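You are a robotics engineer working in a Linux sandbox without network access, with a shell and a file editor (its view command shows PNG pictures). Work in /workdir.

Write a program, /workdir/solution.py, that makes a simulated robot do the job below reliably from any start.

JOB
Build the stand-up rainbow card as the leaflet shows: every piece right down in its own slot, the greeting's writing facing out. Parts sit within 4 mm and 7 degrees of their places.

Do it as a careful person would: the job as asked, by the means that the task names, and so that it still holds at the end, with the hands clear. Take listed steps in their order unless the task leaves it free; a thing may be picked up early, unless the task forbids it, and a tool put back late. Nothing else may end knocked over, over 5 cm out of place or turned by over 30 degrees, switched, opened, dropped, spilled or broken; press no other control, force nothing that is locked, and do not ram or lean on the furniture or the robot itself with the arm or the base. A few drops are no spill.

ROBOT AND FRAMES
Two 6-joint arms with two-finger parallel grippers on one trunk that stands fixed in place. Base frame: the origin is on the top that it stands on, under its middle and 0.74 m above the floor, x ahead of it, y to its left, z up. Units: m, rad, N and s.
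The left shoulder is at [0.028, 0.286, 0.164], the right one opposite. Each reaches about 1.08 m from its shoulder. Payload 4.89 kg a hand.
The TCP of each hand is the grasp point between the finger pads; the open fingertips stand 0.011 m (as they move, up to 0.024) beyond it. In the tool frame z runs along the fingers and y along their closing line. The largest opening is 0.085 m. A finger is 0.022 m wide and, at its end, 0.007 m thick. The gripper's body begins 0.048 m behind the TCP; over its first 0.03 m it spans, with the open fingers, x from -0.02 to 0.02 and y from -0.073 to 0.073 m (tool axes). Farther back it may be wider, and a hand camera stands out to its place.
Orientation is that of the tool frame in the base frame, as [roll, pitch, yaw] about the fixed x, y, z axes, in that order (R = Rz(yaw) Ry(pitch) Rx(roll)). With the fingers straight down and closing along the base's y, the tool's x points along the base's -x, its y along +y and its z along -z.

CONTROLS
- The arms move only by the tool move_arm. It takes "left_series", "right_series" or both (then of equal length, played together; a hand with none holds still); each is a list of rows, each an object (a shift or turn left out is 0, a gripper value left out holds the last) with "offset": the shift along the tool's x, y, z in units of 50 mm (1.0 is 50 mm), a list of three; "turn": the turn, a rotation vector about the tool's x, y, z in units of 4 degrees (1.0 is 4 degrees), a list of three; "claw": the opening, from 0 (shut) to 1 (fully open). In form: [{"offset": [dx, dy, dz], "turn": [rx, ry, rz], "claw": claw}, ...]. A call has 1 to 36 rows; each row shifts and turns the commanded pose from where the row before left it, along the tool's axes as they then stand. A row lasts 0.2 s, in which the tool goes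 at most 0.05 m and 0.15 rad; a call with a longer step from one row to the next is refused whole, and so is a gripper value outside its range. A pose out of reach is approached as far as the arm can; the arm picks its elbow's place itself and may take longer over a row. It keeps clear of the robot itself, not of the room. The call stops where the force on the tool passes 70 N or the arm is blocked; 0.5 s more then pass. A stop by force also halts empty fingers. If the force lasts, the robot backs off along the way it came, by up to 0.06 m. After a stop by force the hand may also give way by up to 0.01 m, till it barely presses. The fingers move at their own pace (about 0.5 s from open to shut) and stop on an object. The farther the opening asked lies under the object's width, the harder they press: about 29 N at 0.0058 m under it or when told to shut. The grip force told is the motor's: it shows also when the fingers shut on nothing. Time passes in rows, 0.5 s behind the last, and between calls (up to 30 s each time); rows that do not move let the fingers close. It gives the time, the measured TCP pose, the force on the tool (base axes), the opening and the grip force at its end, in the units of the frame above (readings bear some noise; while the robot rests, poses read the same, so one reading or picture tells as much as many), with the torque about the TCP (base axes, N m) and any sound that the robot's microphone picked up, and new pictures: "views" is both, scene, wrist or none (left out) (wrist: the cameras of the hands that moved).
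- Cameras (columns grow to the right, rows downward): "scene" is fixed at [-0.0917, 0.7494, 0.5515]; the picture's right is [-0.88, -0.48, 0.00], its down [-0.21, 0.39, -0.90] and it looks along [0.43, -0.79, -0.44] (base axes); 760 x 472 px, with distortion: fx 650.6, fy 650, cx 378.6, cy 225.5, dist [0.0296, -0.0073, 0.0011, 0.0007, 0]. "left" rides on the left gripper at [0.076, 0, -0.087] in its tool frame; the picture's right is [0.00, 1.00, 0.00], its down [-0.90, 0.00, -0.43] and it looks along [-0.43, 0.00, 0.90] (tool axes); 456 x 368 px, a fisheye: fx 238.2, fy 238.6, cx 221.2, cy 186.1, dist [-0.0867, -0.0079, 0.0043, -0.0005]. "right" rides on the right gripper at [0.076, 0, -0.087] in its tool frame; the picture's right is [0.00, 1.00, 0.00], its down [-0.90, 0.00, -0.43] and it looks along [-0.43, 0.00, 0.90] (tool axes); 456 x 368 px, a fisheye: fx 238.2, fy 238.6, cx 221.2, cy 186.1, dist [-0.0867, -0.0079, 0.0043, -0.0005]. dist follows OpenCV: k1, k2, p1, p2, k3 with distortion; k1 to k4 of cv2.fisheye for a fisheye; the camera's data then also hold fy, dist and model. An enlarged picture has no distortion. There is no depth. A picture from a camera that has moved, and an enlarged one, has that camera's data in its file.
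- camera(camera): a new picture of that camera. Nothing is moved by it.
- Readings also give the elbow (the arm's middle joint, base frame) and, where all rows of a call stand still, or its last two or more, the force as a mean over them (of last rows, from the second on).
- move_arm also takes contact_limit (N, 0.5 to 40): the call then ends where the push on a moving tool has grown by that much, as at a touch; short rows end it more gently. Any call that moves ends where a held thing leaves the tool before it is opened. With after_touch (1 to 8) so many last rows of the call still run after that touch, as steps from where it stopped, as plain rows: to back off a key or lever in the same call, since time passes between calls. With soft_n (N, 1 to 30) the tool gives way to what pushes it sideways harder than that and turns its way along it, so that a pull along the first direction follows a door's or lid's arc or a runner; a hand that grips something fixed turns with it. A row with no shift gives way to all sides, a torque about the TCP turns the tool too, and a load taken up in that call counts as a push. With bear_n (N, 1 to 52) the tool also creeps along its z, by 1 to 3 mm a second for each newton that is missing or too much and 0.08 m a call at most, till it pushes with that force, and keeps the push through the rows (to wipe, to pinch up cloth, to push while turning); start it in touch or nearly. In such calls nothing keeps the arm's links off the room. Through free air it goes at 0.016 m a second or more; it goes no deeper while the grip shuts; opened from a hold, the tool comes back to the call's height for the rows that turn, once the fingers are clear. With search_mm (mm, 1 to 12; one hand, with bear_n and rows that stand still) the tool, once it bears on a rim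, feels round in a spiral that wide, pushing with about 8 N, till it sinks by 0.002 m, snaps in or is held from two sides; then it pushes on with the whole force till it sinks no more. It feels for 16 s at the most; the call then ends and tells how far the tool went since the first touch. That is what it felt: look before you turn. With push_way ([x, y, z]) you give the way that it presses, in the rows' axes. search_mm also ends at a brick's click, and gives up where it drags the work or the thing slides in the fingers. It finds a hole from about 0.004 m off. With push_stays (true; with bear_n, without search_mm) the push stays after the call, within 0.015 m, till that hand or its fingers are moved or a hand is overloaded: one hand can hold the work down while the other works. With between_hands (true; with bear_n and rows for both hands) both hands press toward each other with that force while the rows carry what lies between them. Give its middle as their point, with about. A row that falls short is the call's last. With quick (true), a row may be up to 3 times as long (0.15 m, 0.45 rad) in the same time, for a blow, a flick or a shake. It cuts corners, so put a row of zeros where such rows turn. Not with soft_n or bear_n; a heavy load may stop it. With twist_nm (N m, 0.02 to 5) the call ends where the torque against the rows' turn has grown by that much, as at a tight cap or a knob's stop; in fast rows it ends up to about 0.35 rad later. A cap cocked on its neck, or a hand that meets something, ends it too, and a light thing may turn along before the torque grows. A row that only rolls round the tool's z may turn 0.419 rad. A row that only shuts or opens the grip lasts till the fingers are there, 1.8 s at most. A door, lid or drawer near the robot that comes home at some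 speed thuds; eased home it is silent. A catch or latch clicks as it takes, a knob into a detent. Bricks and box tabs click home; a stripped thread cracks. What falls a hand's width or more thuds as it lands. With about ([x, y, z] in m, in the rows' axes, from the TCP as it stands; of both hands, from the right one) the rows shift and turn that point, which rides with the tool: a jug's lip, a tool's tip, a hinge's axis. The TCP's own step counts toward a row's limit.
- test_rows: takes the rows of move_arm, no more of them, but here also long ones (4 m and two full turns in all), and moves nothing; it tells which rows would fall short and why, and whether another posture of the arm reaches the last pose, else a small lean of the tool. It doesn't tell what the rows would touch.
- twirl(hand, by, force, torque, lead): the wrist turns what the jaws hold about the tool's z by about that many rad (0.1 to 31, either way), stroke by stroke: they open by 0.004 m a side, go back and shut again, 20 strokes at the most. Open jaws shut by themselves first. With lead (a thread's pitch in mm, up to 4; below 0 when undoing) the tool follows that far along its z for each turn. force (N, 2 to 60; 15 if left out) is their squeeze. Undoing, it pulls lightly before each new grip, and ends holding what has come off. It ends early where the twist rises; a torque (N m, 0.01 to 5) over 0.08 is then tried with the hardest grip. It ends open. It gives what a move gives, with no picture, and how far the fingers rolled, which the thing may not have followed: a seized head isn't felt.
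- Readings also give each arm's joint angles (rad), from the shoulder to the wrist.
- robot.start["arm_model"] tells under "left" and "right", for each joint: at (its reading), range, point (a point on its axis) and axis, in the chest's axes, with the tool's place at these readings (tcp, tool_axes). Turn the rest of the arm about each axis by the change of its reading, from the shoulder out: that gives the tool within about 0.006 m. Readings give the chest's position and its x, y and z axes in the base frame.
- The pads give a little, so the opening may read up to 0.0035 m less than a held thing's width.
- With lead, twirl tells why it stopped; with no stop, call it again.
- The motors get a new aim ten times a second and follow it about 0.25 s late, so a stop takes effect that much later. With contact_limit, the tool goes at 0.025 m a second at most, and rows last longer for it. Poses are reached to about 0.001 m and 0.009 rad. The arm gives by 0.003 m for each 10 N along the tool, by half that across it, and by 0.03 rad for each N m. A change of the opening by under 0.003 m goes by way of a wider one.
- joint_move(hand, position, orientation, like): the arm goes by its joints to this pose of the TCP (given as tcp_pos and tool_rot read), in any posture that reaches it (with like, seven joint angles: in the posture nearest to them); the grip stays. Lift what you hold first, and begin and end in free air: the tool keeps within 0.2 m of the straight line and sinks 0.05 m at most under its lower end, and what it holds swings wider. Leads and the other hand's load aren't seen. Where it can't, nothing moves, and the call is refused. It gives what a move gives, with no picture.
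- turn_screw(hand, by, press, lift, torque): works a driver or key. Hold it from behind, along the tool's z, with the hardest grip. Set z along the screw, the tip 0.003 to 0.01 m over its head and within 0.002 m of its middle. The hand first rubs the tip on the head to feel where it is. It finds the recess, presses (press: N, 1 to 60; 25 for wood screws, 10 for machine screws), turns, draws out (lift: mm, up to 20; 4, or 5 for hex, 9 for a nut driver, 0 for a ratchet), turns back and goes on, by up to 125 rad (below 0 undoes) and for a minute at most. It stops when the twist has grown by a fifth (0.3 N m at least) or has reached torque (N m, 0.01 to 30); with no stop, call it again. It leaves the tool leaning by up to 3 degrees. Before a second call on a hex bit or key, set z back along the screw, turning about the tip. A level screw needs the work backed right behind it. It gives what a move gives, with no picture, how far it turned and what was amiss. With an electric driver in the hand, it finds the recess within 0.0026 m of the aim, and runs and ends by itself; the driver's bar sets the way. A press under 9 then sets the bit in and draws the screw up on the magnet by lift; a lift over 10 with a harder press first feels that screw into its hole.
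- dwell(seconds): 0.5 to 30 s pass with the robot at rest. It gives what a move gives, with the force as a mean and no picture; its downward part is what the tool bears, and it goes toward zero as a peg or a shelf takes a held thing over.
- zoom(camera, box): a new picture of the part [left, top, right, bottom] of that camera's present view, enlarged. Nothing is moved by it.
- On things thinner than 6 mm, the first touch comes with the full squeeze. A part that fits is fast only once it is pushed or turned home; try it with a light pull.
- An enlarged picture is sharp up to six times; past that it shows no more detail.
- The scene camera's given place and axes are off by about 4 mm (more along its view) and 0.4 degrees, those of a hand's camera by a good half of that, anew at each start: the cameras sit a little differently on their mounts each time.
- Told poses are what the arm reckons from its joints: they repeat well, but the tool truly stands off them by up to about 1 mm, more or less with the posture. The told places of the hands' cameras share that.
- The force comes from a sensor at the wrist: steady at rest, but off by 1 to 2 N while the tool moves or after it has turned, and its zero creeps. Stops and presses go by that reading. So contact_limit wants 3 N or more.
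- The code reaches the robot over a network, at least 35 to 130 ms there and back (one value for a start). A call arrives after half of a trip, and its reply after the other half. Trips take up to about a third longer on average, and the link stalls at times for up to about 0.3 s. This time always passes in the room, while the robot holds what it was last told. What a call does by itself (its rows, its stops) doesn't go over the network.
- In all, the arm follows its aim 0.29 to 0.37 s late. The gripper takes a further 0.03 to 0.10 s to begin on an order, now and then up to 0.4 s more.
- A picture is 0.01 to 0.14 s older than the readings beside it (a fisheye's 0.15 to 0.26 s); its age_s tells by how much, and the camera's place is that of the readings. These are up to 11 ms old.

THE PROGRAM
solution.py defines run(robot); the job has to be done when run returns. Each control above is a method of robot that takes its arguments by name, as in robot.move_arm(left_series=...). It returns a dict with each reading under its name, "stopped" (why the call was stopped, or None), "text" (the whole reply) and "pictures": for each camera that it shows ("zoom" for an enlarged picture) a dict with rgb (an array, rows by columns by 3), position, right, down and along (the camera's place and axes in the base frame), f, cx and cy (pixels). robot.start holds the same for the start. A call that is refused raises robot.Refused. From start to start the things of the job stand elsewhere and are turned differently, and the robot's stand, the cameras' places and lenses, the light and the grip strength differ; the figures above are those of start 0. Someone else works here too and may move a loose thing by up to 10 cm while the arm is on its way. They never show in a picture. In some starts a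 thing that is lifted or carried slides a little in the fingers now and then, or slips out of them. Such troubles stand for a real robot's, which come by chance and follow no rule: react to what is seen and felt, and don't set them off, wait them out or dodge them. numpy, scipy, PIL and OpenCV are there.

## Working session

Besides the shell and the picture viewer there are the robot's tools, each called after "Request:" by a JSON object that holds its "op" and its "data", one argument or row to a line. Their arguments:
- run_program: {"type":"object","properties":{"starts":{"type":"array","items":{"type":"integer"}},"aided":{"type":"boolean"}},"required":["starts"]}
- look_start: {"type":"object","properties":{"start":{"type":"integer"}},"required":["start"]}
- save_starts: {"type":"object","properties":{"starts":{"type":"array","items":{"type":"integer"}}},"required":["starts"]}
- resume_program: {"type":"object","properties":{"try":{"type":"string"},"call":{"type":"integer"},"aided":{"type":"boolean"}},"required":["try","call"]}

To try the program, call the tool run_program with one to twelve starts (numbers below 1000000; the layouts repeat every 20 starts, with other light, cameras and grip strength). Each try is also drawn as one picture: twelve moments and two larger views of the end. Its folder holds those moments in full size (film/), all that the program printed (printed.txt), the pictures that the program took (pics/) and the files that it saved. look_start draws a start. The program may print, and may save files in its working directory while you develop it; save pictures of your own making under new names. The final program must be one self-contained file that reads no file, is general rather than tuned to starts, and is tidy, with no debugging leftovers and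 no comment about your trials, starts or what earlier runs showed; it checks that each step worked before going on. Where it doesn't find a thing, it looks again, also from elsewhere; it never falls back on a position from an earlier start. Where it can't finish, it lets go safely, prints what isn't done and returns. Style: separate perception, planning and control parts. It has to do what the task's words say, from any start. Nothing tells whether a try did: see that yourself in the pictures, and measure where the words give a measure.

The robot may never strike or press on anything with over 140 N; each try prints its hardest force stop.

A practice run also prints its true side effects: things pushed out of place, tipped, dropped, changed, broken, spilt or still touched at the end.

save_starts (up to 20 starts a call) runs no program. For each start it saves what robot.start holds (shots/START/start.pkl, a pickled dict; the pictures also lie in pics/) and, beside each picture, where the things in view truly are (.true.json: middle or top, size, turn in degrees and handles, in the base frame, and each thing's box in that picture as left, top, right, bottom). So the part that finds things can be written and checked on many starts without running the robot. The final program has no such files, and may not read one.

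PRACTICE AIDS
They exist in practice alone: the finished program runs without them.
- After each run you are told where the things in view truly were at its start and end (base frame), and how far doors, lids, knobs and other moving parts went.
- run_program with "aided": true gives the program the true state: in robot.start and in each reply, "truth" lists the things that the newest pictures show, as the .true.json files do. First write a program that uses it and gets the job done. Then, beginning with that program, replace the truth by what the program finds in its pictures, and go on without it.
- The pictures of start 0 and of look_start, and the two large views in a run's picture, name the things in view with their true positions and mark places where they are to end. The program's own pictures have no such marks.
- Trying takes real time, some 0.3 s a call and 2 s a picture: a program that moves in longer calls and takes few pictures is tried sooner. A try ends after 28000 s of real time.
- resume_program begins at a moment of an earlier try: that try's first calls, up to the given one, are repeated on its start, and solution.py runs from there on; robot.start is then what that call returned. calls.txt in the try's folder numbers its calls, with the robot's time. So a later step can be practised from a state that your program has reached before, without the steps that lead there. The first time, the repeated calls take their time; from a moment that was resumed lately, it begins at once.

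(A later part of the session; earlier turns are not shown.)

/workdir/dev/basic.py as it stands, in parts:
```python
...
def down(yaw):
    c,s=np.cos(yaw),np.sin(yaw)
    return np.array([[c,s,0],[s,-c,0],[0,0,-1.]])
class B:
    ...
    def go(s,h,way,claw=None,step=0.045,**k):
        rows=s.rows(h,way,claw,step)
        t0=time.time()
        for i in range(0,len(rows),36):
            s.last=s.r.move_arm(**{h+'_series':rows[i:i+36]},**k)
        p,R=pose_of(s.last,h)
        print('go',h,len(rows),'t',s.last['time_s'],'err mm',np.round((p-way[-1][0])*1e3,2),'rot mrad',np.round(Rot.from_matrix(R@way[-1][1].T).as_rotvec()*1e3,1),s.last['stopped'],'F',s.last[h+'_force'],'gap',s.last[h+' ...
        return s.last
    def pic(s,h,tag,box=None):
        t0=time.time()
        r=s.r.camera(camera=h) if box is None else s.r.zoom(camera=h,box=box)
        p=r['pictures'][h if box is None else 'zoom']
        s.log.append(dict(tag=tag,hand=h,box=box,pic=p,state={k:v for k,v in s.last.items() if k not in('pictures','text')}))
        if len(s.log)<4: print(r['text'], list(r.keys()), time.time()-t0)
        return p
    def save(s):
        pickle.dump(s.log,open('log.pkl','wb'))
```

View /workdir/pics/sheet.png

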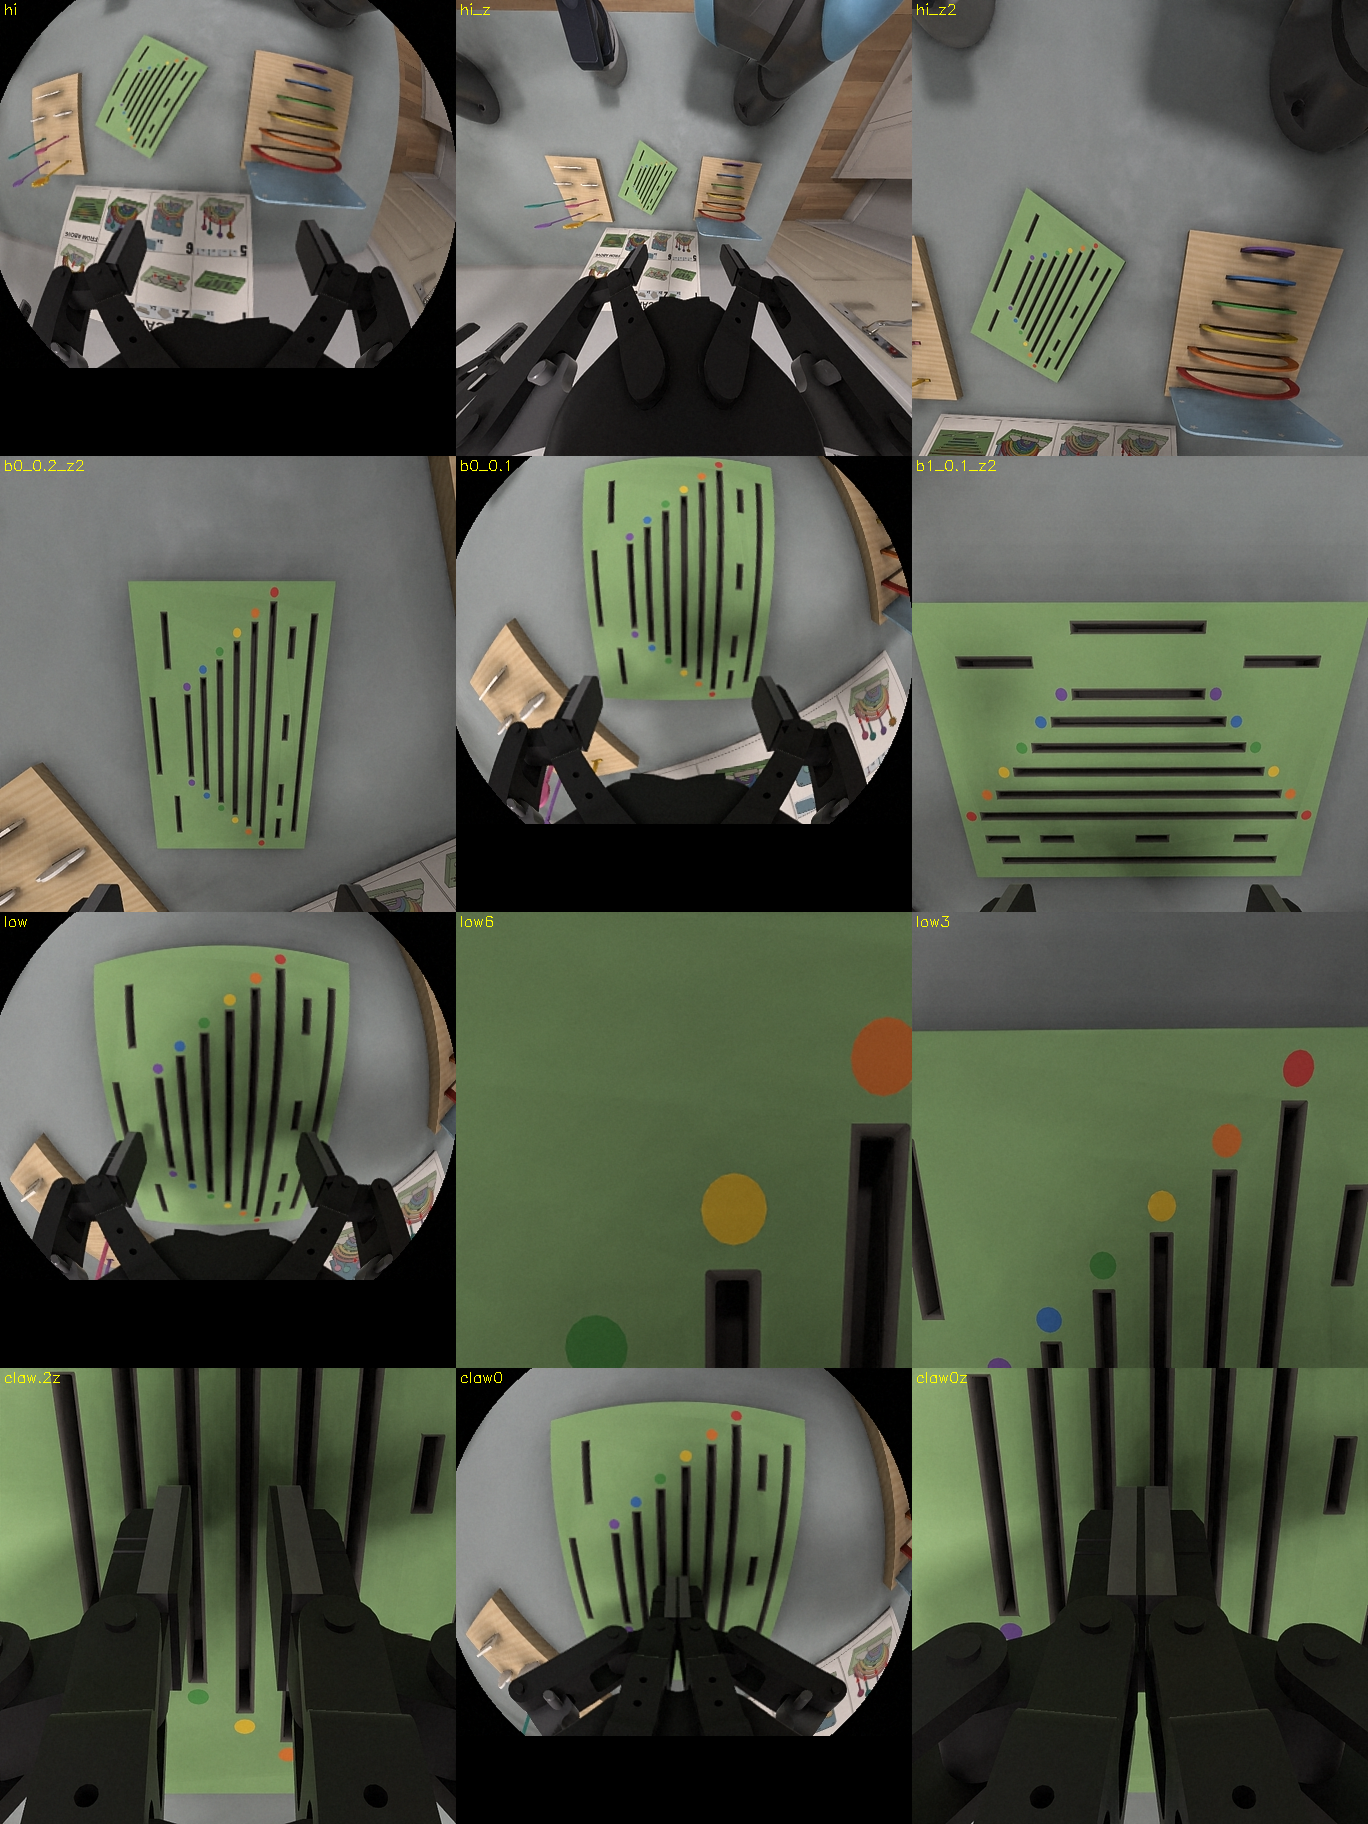

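```bash
cd /workdir; cat > dev/geo.py <<'E'
import numpy as np, cv2, pickle
from scipy.spatial.transform import Rotation as Rot
from scipy import ndimage as ndi
def cam_pose(p,he=np.zeros(6)):
    R=np.array([p['right'],p['down'],p['along']],float).T
    u,_,vt=np.linalg.svd(R); R=u@vt
    return np.array(p['position'])+R@he[:3], R@Rot.from_rotvec(he[3:6]).as_matrix()
def proj(p,X,he=np.zeros(6)):
    c,R=cam_pose(p,he); Y=(np.asarray(X)-c)@R
    f=p['f'];fy=p.get('fy',f)
    if p.get('model')=='fisheye':
        r=np.hypot(Y[...,0],Y[...,1])+1e-12; t=np.arctan2(r,Y[...,2]);k=p['dist']
        d=t*(1+k[0]*t**2+k[1]*t**4+k[2]*t**6+k[3]*t**8)/r
    else: d=1/Y[...,2]
    return np.stack([p['cx']+f*Y[...,0]*d,p['cy']+fy*Y[...,1]*d],-1)
def Rz(a): return Rot.from_rotvec([0,0,a]).as_matrix()
def rect(p,o,ex,ey,xr,yr,res,he=np.zeros(6)):
    xs=np.arange(xr[0],xr[1]+res/2,res);ys=np.arange(yr[1],yr[0]-res/2,-res)
    X=o+xs[None,:,None]*ex+ys[:,None,None]*ey
    uv=proj(p,X,he).astype(np.float32)
    return cv2.remap(p['rgb'],uv[...,0],uv[...,1],cv2.INTER_CUBIC),xs,ys
E
cat > dev/t1.py <<'E'
from geo import *
L={l['tag']:l for l in pickle.load(open('runs/004_start6/log.pkl','rb'))}
R=Rz(np.radians(-34))
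im,xs,ys=rect(L['b0_0.2_z2']['pic'],np.array([0.303,0.061,0.019]),R[:,0],R[:,1],(-.12,.12),(-.09,.09),0.0002)
im=im.astype(float); g=im[...,1]-im[...,2]
m=ndi.gaussian_filter(im.max(2),1)<75
lab,n=ndi.label(m)
for i,s in enumerate(ndi.find_objects(lab)):
    yy,xx=np.nonzero(lab==i+1)
    if len(xx)<200: continue
    print(np.round(np.array([xs[xx].mean(),ys[yy].mean(),xs[xx].std()*12**.5,len(xx)*4e-8/(xs[xx].std()*12**.5)])*1e3,1))
yy,xx=np.nonzero(ndi.binary_fill_holes(g>20));print(xs[xx].mean(),ys[yy].mean(),xs[xx].std()*12**.5,ys[yy].std()*12**.5)
for t,l in L.items():
    if l['hand']=='scene': continue
    s=l['state'];Rt=Rot.from_euler('xyz',s['left_tool_rot']).as_matrix();c,Rc=cam_pose(l['pic'])
    print(t,np.round(Rt.T@(c-s['left_tcp_pos'])*1e3,1),np.round(Rot.from_matrix(Rt.T@Rc).as_euler('xyz',degrees=True),2),l['pic']['age_s'])
E
python3 dev/t1.py
```

```text
[  0.5  59.3 173.2   4.2]
[83.4 44.9 20.   4.4]
[50.5 44.7 20.   4.5]
[-7.3 44.4 19.6  4.3]
[-66.8  44.1  19.8   4.4]
[  2.   29.5 186.4   4.4]
[  2.1  16.6 162.    4.4]
[  1.5   3.7 137.9   4.5]
[  0.9  -9.3 113.8   4.4]
[  0.8 -22.2  89.4   4.4]
[  0.9 -35.   65.3   4.2]
[ 70.1 -48.7  35.4   4.2]
[-67.4 -49.4  35.8   4.3]
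[  1.2 -62.9  61.4   4.3]
0.0011911193087210386 -0.0003308232945046907 0.2088801405704667 0.14459807701478497
hi [ 75.8  -0.1 -88.2] [-25.4   -0.14  89.96] 0.223
hi_z [ 75.6   0.  -88.3] [-25.38  -0.2   89.96] 0.234
hi_z2 [ 75.5   0.1 -88.4] [-25.36  -0.24  89.97] 0.218
b0_0.2 [ 76.1  -0.1 -88. ] [-25.58  -0.15  90.04] 0.216
b0_0.2_z2 [ 76.2   0.  -88. ] [-25.63  -0.2   90.03] 0.226
b0_0.1 [ 75.9  -0.1 -87.8] [-2.547e+01 -3.000e-02  8.999e+01] 0.222
b0_0.1_z2 [ 75.9  -0.1 -87.8] [-2.549e+01 -4.000e-02  8.999e+01] 0.222
b1_0.2 [ 76.2   0.1 -87.9] [-2.549e+01 -3.000e-02  9.012e+01] 0.226
b1_0.2_z2 [ 76.2   0.2 -87.9] [-2.550e+01 -2.000e-02  9.015e+01] 0.226
b1_0.1 [ 76.2   0.4 -88.3] [-2.552e+01 -6.000e-02  9.004e+01] 0.222
b1_0.1_z2 [ 76.1   0.5 -88.3] [-2.551e+01 -8.000e-02  9.004e+01] 0.232
b2_0.2 [ 75.7   0.8 -88. ] [-25.44   0.    90.06] 0.224
b2_0.2_z2 [ 75.7   0.8 -88. ] [-2.544e+01  1.000e-02  9.008e+01] 0.225
b2_0.1 [ 75.7   0.5 -88.1] [-2.543e+01 -2.000e-02  8.999e+01] 0.219
b2_0.1_z2 [ 75.7   0.5 -88.1] [-2.543e+01 -2.000e-02  8.999e+01] 0.229
low [ 76.   -0.6 -87.8] [-2.559e+01  3.000e-02  8.998e+01] 0.202
low6 [ 76.1  -0.6 -87.5] [-2.562e+01  3.000e-02  8.999e+01] 0.202
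low3 [ 76.2  -0.6 -87.4] [-2.562e+01  2.000e-02  8.999e+01] 0.203
claw.2 [ 75.9  -0.3 -88. ] [-2.553e+01 -5.000e-02  9.009e+01] 0.216
claw.2z [ 75.9  -0.3 -88. ] [-2.553e+01 -5.000e-02  9.009e+01] 0.227
claw0 [ 76.   -0.4 -87.6] [-2.552e+01 -6.000e-02  9.007e+01] 0.213
claw0z [ 76.   -0.4 -87.6] [-2.552e+01 -6.000e-02  9.007e+01] 0.224
```

```bash
cd /workdir; cat > dev/t2.py <<'E'
from geo import *
def fk(m,q,chest):
    p=np.array(m['tcp']);R=np.array(m['tool_axes']).T
    for j in range(6,-1,-1):
        a=np.array(m['axis'][j]);
        if not a.any(): continue
        Q=Rot.from_rotvec(a/np.linalg.norm(a)*(q[j]-m['at'][j])).as_matrix();o=np.array(m['point'][j])
        p=o+Q@(p-o);R=Q@R
    return p+chest,R
if __name__=='__main__':
  for s in range(0,20,2):
    d=pickle.load(open(f'shots/{s}/start.pkl','rb'));o=[]
    for h in('left','right'):
        Rt=Rot.from_euler('xyz',d[h+'_tool_rot']).as_matrix();P=d['pictures'][h];c,Rc=cam_pose(P)
        o+=[np.round(Rt.T@(c-d[h+'_tcp_pos'])*1e3,1),np.round(Rot.from_matrix(Rt.T@Rc).as_euler('xyz',degrees=True),1),np.round(1e3*(np.array(d['arm_model'][h]['tcp'])+[0,0,.164]-d[h+'_tcp_pos']),1)]
    print(s,*o,P['rgb'].shape,P['f'],P['model'],d['pictures']['scene']['rgb'].shape,d['pictures']['scene']['f'])
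E
python3 dev/t2.py
cat dev/basic.py > solution.py; cat >> solution.py <<'E'
def run(robot):
    b=B(robot); rec=[]
    def R_(tag,r):
        b.last=r; rec.append((tag,{k:v for k,v in r.items() if k not in('truth','text')}))
    try:
        c=np.array([0.303,0.061,0.]);h='left';R=down(np.pi)
        b.go(h,[((0.36,0.2,0.36),R),(c+[0,0,0.1],R)]);R_('go',b.last)
        for i in range(4): R_('dwell',robot.dwell(seconds=0.5))
        for i in range(3): R_('zero',robot.move_arm(left_series=[{}],views='wrist'))
        for ax in (1,0):
          for d in [0.2]*6+[-0.2]*6+[0.5]*3+[-0.5]*3+[2,-2,2,-2]:
            o=[0,0,0];o[ax]=d/50
            R_(f'ax{ax} {d}',robot.move_arm(left_series=[{'offset':o},{}]))
        for i in range(4):
            R_('down10',robot.move_arm(left_series=[{'offset':[0,0,0.1]}]*2+[{}]*2,views='wrist'))
        for i in range(4):
            R_('up10',robot.move_arm(left_series=[{'offset':[0,0,-0.1]}]*2+[{}]*2,views='wrist'))
        for i in range(8):
            R_('down5c',robot.move_arm(left_series=[{'offset':[0,0,0.05]}]*2,contact_limit=4))
    finally:
        pickle.dump(rec,open('rec.pkl','wb'))
E
```

```text
0 [ 75.2  -0.7 -88.2] [-25.5   0.1  90. ] [ 0.1 -0.2  0.1] [ 77.   -0.3 -86.8] [-25.5   0.   90. ] [-0.2 -0.2 -0.1] (368, 456, 3) 238.2 fisheye (472, 760, 3) 650.6
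2 [ 76.3   0.1 -88.3] [-25.5   0.1  90. ] [0.1 0.  0.1] [ 75.8   1.4 -87.2] [-25.4   0.   90. ] [-0.2  0.   0. ] (368, 456, 3) 238.2 fisheye (472, 760, 3) 611.2
4 [ 76.5   0.4 -88. ] [-25.5  -0.1  89.9] [ 0.  -0.2  0. ] [ 74.7   1.1 -86.9] [-25.5   0.   90. ] [-0.2 -0.2  0. ] (368, 456, 3) 238.2 fisheye (472, 760, 3) 466.6
6 [ 76.2  -0.5 -87.6] [-25.5  -0.   90. ] [ 0.   0.1 -0.1] [ 76.2   0.6 -87.1] [-25.5   0.   90. ] [-0.1 -0.1  0.1] (368, 456, 3) 238.2 fisheye (472, 760, 3) 564.4
8 [ 76.1  -0.5 -88.1] [-25.5   0.1  90. ] [-0.2  0.1  0.2] [ 76.9   0.2 -87.1] [-25.4   0.1  90. ] [-0.2 -0.1  0.1] (368, 456, 3) 238.2 fisheye (472, 760, 3) 650.6
10 [ 75.6   0.9 -87.9] [-25.6  -0.1  89.9] [ 0.   0.  -0.2] [ 74.7  -0.  -87.1] [-25.6  -0.1  89.9] [-0.2  0.1  0.1] (368, 456, 3) 238.2 fisheye (472, 760, 3) 588.0
12 [ 75.3  -0.5 -87.9] [-25.6   0.1  90. ] [ 0.  -0.1  0. ] [ 76.6  -0.4 -87. ] [-25.6   0.1  90. ] [ 0.1 -0.1  0. ] (368, 456, 3) 238.2 fisheye (472, 760, 3) 650.6
14 [ 76.3   0.2 -88.4] [-25.5  -0.   89.8] [ 0.1 -0.1  0.1] [ 75.7   1.5 -86.9] [-25.5  -0.   89.9] [-0.2 -0.3  0. ] (368, 456, 3) 238.2 fisheye (472, 760, 3) 641.0
16 [ 76.   -0.1 -87.9] [-25.4   0.   90. ] [-0.1  0.   0.2] [ 75.5   0.9 -86.8] [-25.4   0.1  90.1] [ 0.1 -0.1 -0.1] (368, 456, 3) 238.2 fisheye (472, 760, 3) 650.6
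18 [ 75.9  -0.6 -88.2] [-25.4  -0.   89.9] [ 0.4  0.  -0.1] [ 76.    1.4 -87.1] [-25.5  -0.1  90. ] [0.  0.  0.1] (368, 456, 3) 238.2 fisheye (472, 760, 3) 541.1
```

Request:
{"op": "run_program", "data": {
  "starts": [6],
  "aided": true
}}

```text
start 6: the program ran to its end; ended at 79 s after 68 calls; force stops 0; side effects: none; picture: runs/005_start6/film.png
truly, at the start (base frame, m): slotted card base middle [0.303, 0.061, 0.01], turned -34.0 degrees; greeting banner middle [0.256, -0.185, 0.024], turned -93.0 degrees; paper cloud middle [0.31, -0.141, 0.03], turned -93.0 degrees; paper cloud middle [0.305, -0.235, 0.03], turned -93.0 degrees; purple rainbow arch middle [0.245, 0.367, 0.034], turned -96.0 degrees; blue rainbow arch middle [0.279, 0.364, 0.04], turned -96.0 degrees; green rainbow arch middle [0.313, 0.36, 0.046], turned -96.0 degrees; yellow rainbow arch middle [0.347, 0.357, 0.052], turned -96.0 degrees; orange rainbow arch middle [0.38, 0.353, 0.058], turned -96.0 degrees; red rainbow arch middle [0.414, 0.35, 0.064], turned -96.0 degrees; pink paper balloon middle [0.366, -0.148, 0.071], turned -93.0 degrees; teal paper balloon middle [0.361, -0.232, 0.083], turned -93.0 degrees; purple paper balloon middle [0.421, -0.232, 0.086], turned -93.0 degrees; paper sun middle [0.425, -0.153, 0.083], turned -93.0 degrees; sky panel middle [0.447, 0.347, 0.09], turned -96.0 degrees; rainbow card leaflet middle [0.601, 0.049, 0.133], turned -93.0 degrees
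truly, at the end (base frame, m): slotted card base middle [0.303, 0.061, 0.01], turned -34.0 degrees; greeting banner middle [0.256, -0.185, 0.024], turned -93.0 degrees; paper cloud middle [0.31, -0.141, 0.03], turned -93.0 degrees; paper cloud middle [0.305, -0.235, 0.03], turned -93.0 degrees; purple rainbow arch middle [0.245, 0.367, 0.034], turned -96.0 degrees; blue rainbow arch middle [0.279, 0.364, 0.04], turned -96.0 degrees; green rainbow arch middle [0.313, 0.36, 0.046], turned -96.0 degrees; yellow rainbow arch middle [0.347, 0.357, 0.052], turned -96.0 degrees; orange rainbow arch middle [0.38, 0.353, 0.058], turned -96.0 degrees; red rainbow arch middle [0.414, 0.35, 0.064], turned -96.0 degrees; pink paper balloon middle [0.366, -0.148, 0.071], turned -93.0 degrees; teal paper balloon middle [0.361, -0.232, 0.083], turned -93.0 degrees; purple paper balloon middle [0.421, -0.232, 0.086], turned -93.0 degrees; paper sun middle [0.425, -0.153, 0.083], turned -93.0 degrees; sky panel middle [0.447, 0.347, 0.09], turned -96.0 degrees; narrow drying rack middle [0.34, -0.189, 0.01], turned -93.0 degrees
go left 12 t 3.1 err mm [-0.3  0.1  0.4] rot mrad [ 5.6 -2.  -0.6] None F [0.0, -0.1, 0.2] gap 0.0853 q [0.665, 0.019, 0.0, 2.231, 2.248, 1.576, 0.665] real 3.4
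```

```bash
cd /workdir; cat > dev/t3.py <<'E'
from t2 import *
import glob
np.set_printoptions(suppress=True,linewidth=200)
rec=pickle.load(open(sorted(glob.glob('runs/*'))[-1]+'/rec.pkl','rb'))
m=pickle.load(open('shots/6/start.pkl','rb'))['arm_model']['left']
R0=np.diag([-1.,1,-1]);p0=np.array([.303,.061,.1])
for t,r in rec:
    p=np.array(r['left_tcp_pos']);Rt=Rot.from_euler('xyz',r['left_tool_rot']).as_matrix()
    o=[]
    if r['pictures']:
        c,Rc=cam_pose(r['pictures']['left']);o=[np.round(Rt.T@(c-p)*1e3,1),np.round(Rot.from_matrix(Rt.T@Rc).as_euler('xyz',degrees=True),2)]
    print(t.ljust(9),r['time_s'],np.round(R0@(p-p0)*1e3,1),np.round(Rot.from_matrix(R0@Rt).as_rotvec()*1e3),r['left_force'],*o)
E
python3 dev/t3.py
```

```text
go        3.1 [ 0.3  0.1 -0.4] [-6. -2.  1.] [0.0, -0.1, 0.2]
dwell     4.2 [-0.2  0.5 -0.2] [-2. -2.  1.] [0.2, -0.1, -0.1]
dwell     5.3 [-0.2  0.5 -0.2] [-2. -2.  1.] [0.1, 0.0, -0.1]
dwell     6.4 [-0.2  0.5 -0.2] [-2. -2.  1.] [0.1, 0.0, -0.1]
dwell     7.5 [-0.2  0.5 -0.2] [-2. -2.  1.] [0.1, -0.1, 0.0]
zero      8.3 [-0.2  0.5 -0.2] [-2. -2.  1.] [0.0, -0.1, 0.0] [ 75.9  -0.3 -87.9] [-25.47  -0.06  89.99]
zero      9.2 [-0.2  0.5 -0.2] [-2. -2.  1.] [-0.2, -0.1, -0.2] [ 75.9  -0.3 -87.9] [-25.47  -0.06  89.99]
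zero      10.1 [-0.2  0.5 -0.2] [-2. -2.  1.] [-0.3, -0.1, -0.2] [ 75.9  -0.3 -87.9] [-25.47  -0.06  89.99]
ax1 0.2   11.2 [-0.2  0.5 -0.2] [-2. -2.  1.] [-0.1, -0.1, 0.0]
ax1 0.2   12.3 [-0.2  0.5 -0.2] [-2. -2.  1.] [0.0, -0.2, -0.4]
ax1 0.2   13.4 [-0.2  0.5 -0.2] [-2. -2.  1.] [-0.1, -0.2, -0.3]
ax1 0.2   14.5 [-0.2  0.5 -0.2] [-2. -2.  1.] [0.0, -0.2, -0.3]
ax1 0.2   15.6 [-0.2  0.5 -0.2] [-2. -2.  1.] [-0.3, 0.2, 0.0]
ax1 0.2   16.7 [-0.3  1.4 -0.3] [-2. -2.  1.] [-0.1, 0.0, -0.2]
ax1 -0.2  17.7 [-0.3  1.4 -0.3] [-2. -2.  1.] [-0.2, -0.2, -0.3]
ax1 -0.2  18.8 [-0.4  0.3 -0.2] [-2. -2.  1.] [0.1, 0.1, -0.2]
ax1 -0.2  19.9 [-0.4  0.3 -0.3] [-2. -2.  1.] [0.2, 0.1, -0.1]
ax1 -0.2  21.0 [-0.4  0.3 -0.3] [-2. -2.  1.] [0.1, 0.1, -0.2]
ax1 -0.2  22.1 [-0.4  0.4 -0.3] [-2. -2.  1.] [0.0, 0.1, -0.1]
ax1 -0.2  23.4 [-0.4  0.4 -0.3] [-2. -2.  1.] [0.0, 0.0, -0.2]
ax1 0.5   24.5 [-0.4  0.3 -0.3] [-2. -2.  1.] [-0.2, 0.1, -0.5]
ax1 0.5   25.6 [-0.4  0.3 -0.3] [-2. -2.  1.] [0.0, 0.3, -0.4]
ax1 0.5   26.7 [-0.2  1.3 -0.4] [-2. -2.  1.] [0.4, -0.2, -0.2]
ax1 -0.5  27.8 [-0.2  1.3 -0.3] [-2. -2.  1.] [0.2, -0.2, -0.4]
ax1 -0.5  28.8 [-0.2  0.2 -0.4] [-2. -2.  1.] [0.1, -0.1, -0.6]
ax1 -0.5  29.9 [-0.2  0.2 -0.4] [-2. -2.  1.] [0.0, -0.1, -0.2]
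ax1 2     31.0 [-0.4  1.3 -0.2] [-2. -2.  1.] [0.1, -0.2, -0.1]
ax1 -2    32.1 [-0.4  0.2 -0.2] [-2. -2.  1.] [-0.1, 0.0, -0.2]
ax1 2     33.2 [-0.5  1.2 -0.2] [-2. -2.  1.] [0.3, 0.1, -0.2]
ax1 -2    34.3 [-0.4  0.2 -0.2] [-2. -2.  1.] [0.2, 0.0, -0.5]
ax0 0.2   35.4 [-0.4  0.2 -0.3] [-2. -2.  1.] [0.1, 0.1, -0.3]
ax0 0.2   36.4 [-0.4  0.2 -0.3] [-2. -2.  1.] [0.1, -0.2, -0.4]
ax0 0.2   37.5 [-0.4  0.2 -0.3] [-2. -2.  1.] [-0.1, -0.1, -0.6]
ax0 0.2   38.6 [-0.4  0.3 -0.3] [-2. -2.  1.] [-0.2, 0.1, -0.1]
ax0 0.2   39.7 [ 0.7  0.1 -0.2] [-2. -2.  1.] [-0.3, -0.1, -0.5]
ax0 0.2   40.8 [ 0.7  0.1 -0.2] [-2. -2.  1.] [0.0, -0.2, -0.5]
ax0 -0.2  41.9 [ 0.7  0.1 -0.2] [-2. -2.  1.] [0.0, 0.2, -0.3]
ax0 -0.2  43.0 [ 0.7  0.1 -0.2] [-2. -2.  1.] [-0.2, 0.1, -0.3]
ax0 -0.2  44.0 [ 0.7  0.1 -0.2] [-2. -2.  1.] [-0.3, -0.4, -0.2]
ax0 -0.2  45.1 [-0.2  0.1  0. ] [-2. -2.  1.] [-0.4, 0.0, -0.4]
ax0 -0.2  46.2 [-0.2  0.1 -0.1] [-2. -2.  1.] [0.0, 0.0, -0.4]
ax0 -0.2  47.3 [-0.2  0.1  0. ] [-2. -2.  1.] [0.0, 0.1, -0.5]
ax0 0.5   48.4 [-0.2  0.1  0. ] [-2. -2.  1.] [0.1, 0.0, -0.4]
ax0 0.5   49.5 [ 0.6  0.  -0.2] [-2. -2.  1.] [0.1, 0.1, -0.5]
ax0 0.5   50.5 [ 0.6  0.  -0.2] [-2. -2.  1.] [0.2, -0.2, -0.5]
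ax0 -0.5  51.6 [ 0.6  0.  -0.2] [-2. -2.  1.] [0.3, 0.1, -0.5]
ax0 -0.5  52.7 [-0.2  0.2  0. ] [-2. -2.  1.] [0.4, -0.1, -0.6]
ax0 -0.5  53.8 [-0.1  0.2  0. ] [-2. -2.  1.] [0.2, 0.0, -0.4]
ax0 2     54.9 [ 1.7  0.2 -0.2] [-2. -2.  1.] [0.4, -0.2, -0.6]
ax0 -2    56.0 [-0.5  0.1 -0.1] [-2. -2.  1.] [0.6, -0.1, -0.5]
ax0 2     57.1 [ 1.9  0.  -0.1] [-2. -2.  1.] [0.1, -0.4, 0.0]
ax0 -2    58.1 [-0.1  0.2  0.2] [-2. -2.  1.] [-0.2, -0.4, -0.3]
down10    59.6 [0.  0.2 9.7] [-2. -2.  1.] [0.0, -0.1, 0.1] [ 75.9  -0.4 -87.8] [-25.45  -0.06  89.98]
down10    61.1 [ 0.   0.3 19.3] [-2. -2.  1.] [0.2, 0.1, -0.3] [ 76.   -0.3 -87.9] [-25.44  -0.04  89.98]
down10    62.6 [-0.7 -0.1 30.3] [-2. -2.  1.] [0.3, -0.3, -0.1] [ 76.4  -0.3 -88.1] [-25.45  -0.05  89.99]
down10    64.1 [-0.4  0.  39.6] [-2. -2.  1.] [0.1, 0.0, -0.3] [ 76.   -0.5 -87.9] [-25.46  -0.05  89.97]
up10      65.6 [-0.5 -0.1 29.9] [-2. -2.  1.] [-0.2, -0.4, -0.3] [ 75.8  -0.4 -88.1] [-25.47  -0.06  89.98]
up10      67.1 [-0.4 -0.2 19.8] [-2. -2.  1.] [0.1, -0.6, -0.4] [ 76.2  -0.4 -88. ] [-25.45  -0.05  89.99]
up10      68.6 [-0.2  0.1  9.8] [-2. -2.  1.] [0.2, -0.2, -0.4] [ 76.1  -0.3 -87.6] [-25.47  -0.06  89.97]
up10      70.1 [ 0.   0.  -0.5] [-2. -2.  1.] [0.2, -0.3, -0.7] [ 76.   -0.1 -87.8] [-25.47  -0.03  89.98]
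down5c    71.2 [-0.1 -0.2  4.8] [-2. -2.  1.] [0.2, 0.1, 0.1]
down5c    72.3 [-0.1  0.  10.4] [-2. -2.  1.] [-0.2, -0.1, 0.1]
down5c    73.3 [-0.2  0.1 14.4] [-2. -2.  1.] [-0.2, 0.1, 0.2]
down5c    74.4 [-0.3 -0.2 19.8] [-2. -2.  1.] [0.1, 0.2, -0.1]
down5c    75.5 [-0.3 -0.3 25.1] [-2. -2.  1.] [-0.1, -0.1, 0.1]
down5c    76.6 [-0.4 -0.4 30. ] [-2. -2.  1.] [0.0, -0.1, 0.0]
down5c    77.7 [-0.6 -0.4 34.5] [-2. -2.  1.] [0.1, 0.3, 0.0]
down5c    78.8 [-0.5 -0.5 39.7] [-2. -2.  1.] [0.1, 0.1, -0.2]
```

```bash
cd /workdir; cat > dev/edge.py <<'E'
from geo import *
from scipy.optimize import least_squares
np.set_printoptions(suppress=True,linewidth=200)
def rect_edges(cx,cy,L,W,step=0.003,margin=0.001):
    P=[];N=[]
    for n,(a,b) in (((1,0),(L,W)),((-1,0),(L,W)),((0,1),(W,L)),((0,-1),(W,L))):
        n=np.array(n,float);t=np.array([-n[1],n[0]])
        for s in np.linspace(-b/2+margin,b/2-margin,max(3,int(b/step))):
            P.append(np.array([cx,cy])+n*a/2+t*s);N.append(n)
    return np.array(P),np.array(N)
def sample(img,uv):
    return cv2.remap(img,uv[...,0].astype(np.float32),uv[...,1].astype(np.float32),cv2.INTER_LINEAR,borderMode=cv2.BORDER_CONSTANT,borderValue=(np.nan,)*3)
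def measure(feat,uv,n,rng):
    s=np.arange(-rng-2,rng+2.01,0.25)
    pr=sample(feat,uv[:,None]+s[None,:,None]*n[:,None])
    ok=np.isfinite(pr).all(1);pr=np.nan_to_num(pr)
    g=ndi.gaussian_filter1d(pr,3.0,axis=1,order=1,mode='nearest')*4
    k=np.argmax(g[:,8:-8],1)+8;i=np.arange(len(k))
    a,b,c=g[i,k-1],g[i,k],g[i,k+1]
    off=s[k]+0.25*0.5*(a-c)/np.minimum(a-2*b+c,-1e-9)
    return off,np.where(ok&(b>=a)&(b>=c),b,0)
SL=np.array([[0,59.5,174.6,5],[-68,45,21,5],[-8,45,21,5],[50,45,21,5],[82,45,21,5]]+[[0,30-13*i,187-24*i,5] for i in range(6)]+[[69,-49,37,5],[-69,-49,37,5],[0,-63,63,5],[0,0,210,145]])*1e-3
def model(SL):
    P=[];N=[];I=[]
    for i,s in enumerate(SL):
        p,n=rect_edges(*s,margin=0.0012);P.append(p);N.append(n);I+=[i]*len(p)
    return np.vstack(P),np.vstack(N),np.array(I)
def W(b,P,z=0.019): return np.c_[P,np.zeros(len(P))]@Rz(b[2]).T+[b[0],b[1],z]
def fit6(pic,b,SL,he=np.zeros(6),rngs=None):
    P,N,I=model(SL);rgb=pic['rgb'].astype(np.float32)
    f1=rgb[...,1].copy();f2=-(rgb[...,1]-0.3*rgb[...,0]-0.7*rgb[...,2])
    out=I==len(SL)-1;x=np.r_[he,0]
    X=W(b,P);T=W(b,P+1e-4*N[:,::-1]*[1,-1]);O=W(b,P+1e-4*N)
    for rng in rngs or (max(3,int(pic['f']/45)),3,2,2):
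        uv=proj(pic,X,x);t=proj(pic,T,x)-uv;n=t[:,::-1]*[1,-1];n/=np.linalg.norm(n,axis=1)[:,None]
        sc=((proj(pic,O,x)-uv)*n).sum(1)/1e-4;n*=np.sign(sc)[:,None]
        o1,s1=measure(f1,uv,n,rng);o2,s2=measure(f2,uv,n,rng)
        off=np.where(out,o2,o1);ok=np.where(out,s2>5,s1>10)
        tg=uv+n*off[:,None]
        g=sample(f2,(tg+n*np.where(out,-2.5,2.5)[:,None])[None])[0];ok&=g<-15
        res=lambda x:(((proj(pic,X,x)-tg)*n).sum(1)+x[6]*~out)[ok]
        x=least_squares(res,x,loss='cauchy',f_scale=max(0.2,rng/8),x_scale=[1e-3]*6+[1]).x
    return x,dict(r=res(x),I=I[ok],N=N[ok],sc=abs(sc[ok]),uv=uv[ok],n=n[ok])
E
cat > dev/t4.py <<'E'
from edge import *
L=[l for l in pickle.load(open('runs/004_start6/log.pkl','rb')) if l['tag'][0]=='b' or l['tag'] in('low','low3')]
b=np.array([0.303,0.061,np.radians(-34)])
S=SL.copy()
for it in range(4):
    acc=[]
    for l in L:
        x,d=fit6(l['pic'],b,S)
        if it==3: print(l['tag'].ljust(10),np.round(x[:6]*1e3,2),round(x[6],2),len(d['r']),np.round(np.median(abs(d['r'])),3))
        if l['box']: acc.append(np.c_[d['I'],d['N'],-(d['r']-x[6]*(d['I']<14))/d['sc']])
    A=np.vstack(acc)
    for i in range(len(S)-1):
        e=[np.median(A[(A[:,0]==i)&(A[:,1]==n[0])&(A[:,2]==n[1]),3]) for n in((1,0),(-1,0),(0,1),(0,-1))]
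        S[i]+=[(e[0]-e[1])/2,(e[2]-e[3])/2,e[0]+e[1],e[2]+e[3]]
    e=[np.median(A[(A[:,0]==14)&(A[:,1]==n[0])&(A[:,2]==n[1]),3]) for n in((1,0),(-1,0),(0,1),(0,-1))]
    S[:-1,0]-=(e[0]-e[1])/2;S[:-1,1]-=(e[2]-e[3])/2
print(np.round(S*1e3,2),np.round(np.array(e)*1e3,2))
E
python3 dev/t4.py
```

```text
b0_0.2     [ 1.39  0.1  -2.1   1.18 -1.73  3.4 ] -0.15 1057 0.115
b0_0.2_z2  [ 1.17 -0.51 -2.14 -0.11 -4.38  3.75] -0.08 1070 0.08
b0_0.1     [ 0.6  -0.41 -2.09 -0.74 -4.09  2.87] -0.16 1046 0.109
b0_0.1_z2  [ 0.34 -0.59 -2.   -0.05 -4.91  3.67] 0.16 1017 0.137
b1_0.2     [ 0.8   1.05 -2.42  1.   -1.52  3.04] -0.15 1059 0.095
b1_0.2_z2  [ 0.07  0.34 -2.23  0.65 -0.84  3.27] -0.09 1074 0.088
b1_0.1     [ 0.03  0.23 -1.81 -0.44  1.53  6.06] -0.14 1074 0.129
b1_0.1_z2  [-0.11 -0.56 -1.81 -1.5  -0.34  5.28] 0.15 1062 0.109
b2_0.2     [-0.33 -0.15 -1.89 -2.6   2.62  3.72] -0.19 1060 0.102
b2_0.2_z2  [-0.43 -0.82 -1.76 -3.34  1.33  4.9 ] -0.03 1019 0.065
b2_0.1     [-0.15 -0.01 -2.03 -2.61  2.14  5.82] -0.18 1058 0.103
b2_0.1_z2  [-0.25 -0.8  -1.89 -3.89  0.74  6.23] -0.03 1018 0.065
low        [ 1.07 -0.86 -1.76 -0.67 -2.19  2.92] -0.13 982 0.154
low3       [ 0.75 -0.88 -2.39 -2.49 -3.49  4.13] 0.97 175 0.09
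[[ -0.01  60.11 172.34   4.73]
 [-68.05  45.11  20.32   4.82]
 [ -8.    45.13  20.26   4.71]
 [ 50.02  45.12  20.27   4.76]
 [ 82.97  45.15  20.11   4.75]
 [ -0.07  30.11 186.66   4.83]
 [ -0.04  17.08 162.41   4.8 ]
 [ -0.04   4.05 138.49   4.81]
 [ -0.05  -8.99 114.43   4.83]
 [ -0.03 -22.    90.38   4.83]
 [  0.03 -34.99  66.32   4.76]
 [ 69.12 -49.12  36.33   4.74]
 [-69.11 -49.05  36.32   4.79]
 [  0.03 -63.12  62.39   4.75]
 [  0.     0.   210.   145.  ]] [-0.01 -0.01  0.01 -0.01]
```

```bash
cd /workdir; cat dev/basic.py > solution.py; cat >> solution.py <<'E'
def run(robot):
    b=B(robot)
    Z=[107,40,335,224]
    try:
        c=np.array([0.303,0.061,0.]);h='left';R=down(np.radians(146))
        b.go(h,[((0.36,0.2,0.36),R),(c+[0,0,0.09]-0.03*R[:,0],R)]);b.pic(h,'go',Z)
        b.last=robot.dwell(seconds=0.5);b.pic(h,'dwell',Z);b.pic(h,'dwell');b.pic(h,'dwell',[127,20,355,204]);b.pic(h,'dwell',[145,40,297,192])
        for d in [0.3]*8+[-0.3]*8:
            b.last=robot.move_arm(left_series=[{'offset':[0,d/50,0]},{}]);b.pic(h,f'y{d}',Z)
        for d in [0.1]*6+[-0.1]*4:
            b.last=robot.move_arm(left_series=[{'turn':[0,0,d/4]},{}]);b.pic(h,f'rz{d}',Z)
        for d in [0.1]*6+[-0.1]*4:
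            b.last=robot.move_arm(left_series=[{'turn':[d/4,0,0]},{}]);b.pic(h,f'rx{d}',Z)
        b.pic(h,'open',[100,150,342,340])
        b.go(h,[((0.3,0.15,0.28),R),((0.36,0.35,0.26),down(np.radians(180)))]);b.last=robot.dwell(seconds=0.5)
        b.pic(h,'wide0',Z);b.pic(h,'wide0f')
        b.go(h,[((0.35,0.39,0.24),down(np.radians(-96)))]);b.last=robot.dwell(seconds=0.5)
        b.pic(h,'wide1',Z);b.pic(h,'wide1f')
        h='right'
        b.go(h,[((0.38,-0.19,0.35),down(np.radians(180))),((0.38,-0.19,0.24),down(np.radians(180)))]);b.last=robot.dwell(seconds=0.5)
        b.pic(h,'narrow0',Z);b.pic(h,'narrow0f')
        b.go(h,[((0.34,-0.22,0.22),down(np.radians(87)))]);b.last=robot.dwell(seconds=0.5)
        b.pic(h,'narrow1',Z);b.pic(h,'narrow1f');b.pic(h,'open',[100,150,342,340])
    finally:
        b.save()
E
```

```text
(no output)
```

Request:
{"op": "run_program", "data": {
  "starts": [6],
  "aided": true
}}

```text
start 6: the program ran to its end; ended at 64 s after 97 calls; force stops 0; side effects: none; picture: runs/006_start6/film.png
truly, at the start (base frame, m): slotted card base middle [0.303, 0.061, 0.01], turned -34.0 degrees; greeting banner middle [0.256, -0.185, 0.024], turned -93.0 degrees; paper cloud middle [0.31, -0.141, 0.03], turned -93.0 degrees; paper cloud middle [0.305, -0.235, 0.03], turned -93.0 degrees; purple rainbow arch middle [0.245, 0.367, 0.034], turned -96.0 degrees; blue rainbow arch middle [0.279, 0.364, 0.04], turned -96.0 degrees; green rainbow arch middle [0.313, 0.36, 0.046], turned -96.0 degrees; yellow rainbow arch middle [0.347, 0.357, 0.052], turned -96.0 degrees; orange rainbow arch middle [0.38, 0.353, 0.058], turned -96.0 degrees; red rainbow arch middle [0.414, 0.35, 0.064], turned -96.0 degrees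; pink paper balloon middle [0.366, -0.148, 0.071], turned -93.0 degrees; teal paper balloon middle [0.361, -0.232, 0.083], turned -93.0 degrees; purple paper balloon middle [0.421, -0.232, 0.086], turned -93.0 degrees; paper sun middle [0.425, -0.153, 0.083], turned -93.0 degrees; sky panel middle [0.447, 0.347, 0.09], turned -96.0 degrees; rainbow card leaflet middle [0.601, 0.049, 0.133], turned -93.0 degrees
truly, at the end (base frame, m): slotted card base middle [0.303, 0.061, 0.01], turned -34.0 degrees; greeting banner middle [0.256, -0.185, 0.024], turned -93.0 degrees; paper cloud middle [0.31, -0.141, 0.03], turned -93.0 degrees; paper cloud middle [0.305, -0.235, 0.03], turned -93.0 degrees; purple rainbow arch middle [0.245, 0.367, 0.034], turned -96.0 degrees; blue rainbow arch middle [0.279, 0.364, 0.04], turned -96.0 degrees; green rainbow arch middle [0.313, 0.36, 0.046], turned -96.0 degrees; yellow rainbow arch middle [0.347, 0.357, 0.052], turned -96.0 degrees; orange rainbow arch middle [0.38, 0.353, 0.058], turned -96.0 degrees; red rainbow arch middle [0.414, 0.35, 0.064], turned -96.0 degrees; pink paper balloon middle [0.366, -0.148, 0.071], turned -93.0 degrees; teal paper balloon middle [0.361, -0.232, 0.083], turned -93.0 degrees; purple paper balloon middle [0.421, -0.232, 0.086], turned -93.0 degrees; paper sun middle [0.425, -0.153, 0.083], turned -93.0 degrees; sky panel middle [0.447, 0.347, 0.09], turned -96.0 degrees; narrow drying rack middle [0.34, -0.189, 0.01], turned -93.0 degrees
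go left 12 t 3.2 err mm [-0.77  0.18 -0.6 ] rot mrad [-0.6 -2.  -0.2] None F [1.9, 1.2, 0.6] gap 0.0853 q [0.658, 0.103, 0.0, 2.178, 2.281, 1.571, 0.065] real 1.9
1.43 times; it has an f, cx and cy of its own ['stopped', 'text', '1.43 times; it has an f, cx and cy of its own', 'truth', 'pictures'] 1.1232962608337402
1.43 times; it has an f, cx and cy of its own ['stopped', 'text', '1.43 times; it has an f, cx and cy of its own', 'truth', 'pictures'] 1.024871587753296
taken ['stopped', 'text', 'taken', 'truth', 'pictures'] 0.9801464080810547
go left 10 t 50.7 err mm [ 0.4  0.5 -0.9] rot mrad [-6.6 -5.  -1.6] None F [0.2, -0.2, -0.5] gap 0.0853 q [-0.229, -0.529, 0.0, 2.176, 1.651, 1.564, -0.23] real 2.5
go left 11 t 54.9 err mm [ 0.8  0.  -0.1] rot mrad [-3.4 -3.3 -1.5] None F [-4.1, -3.0, -1.9] gap 0.0853 q [-0.379, -0.576, 0.0, 2.246, 1.672, 1.566, 1.087] real 2.7
go right 7 t 58.3 err mm [-0.7 -0.2  0.5] rot mrad [-0.4  2.  -0.6] None F [0.0, -0.4, 0.0] gap 0.0853 q [0.276, -0.264, 0.0, 2.07, 1.806, 1.571, 0.276] real 1.3
go right 12 t 62.7 err mm [ 0.4  0.1 -0.1] rot mrad [5.1 1.3 1.6] None F [-6.4, -1.0, -1.2] gap 0.0853 q [0.216, -0.394, 0.0, 2.21, 1.813, 1.566, 1.838] real 2.5
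```

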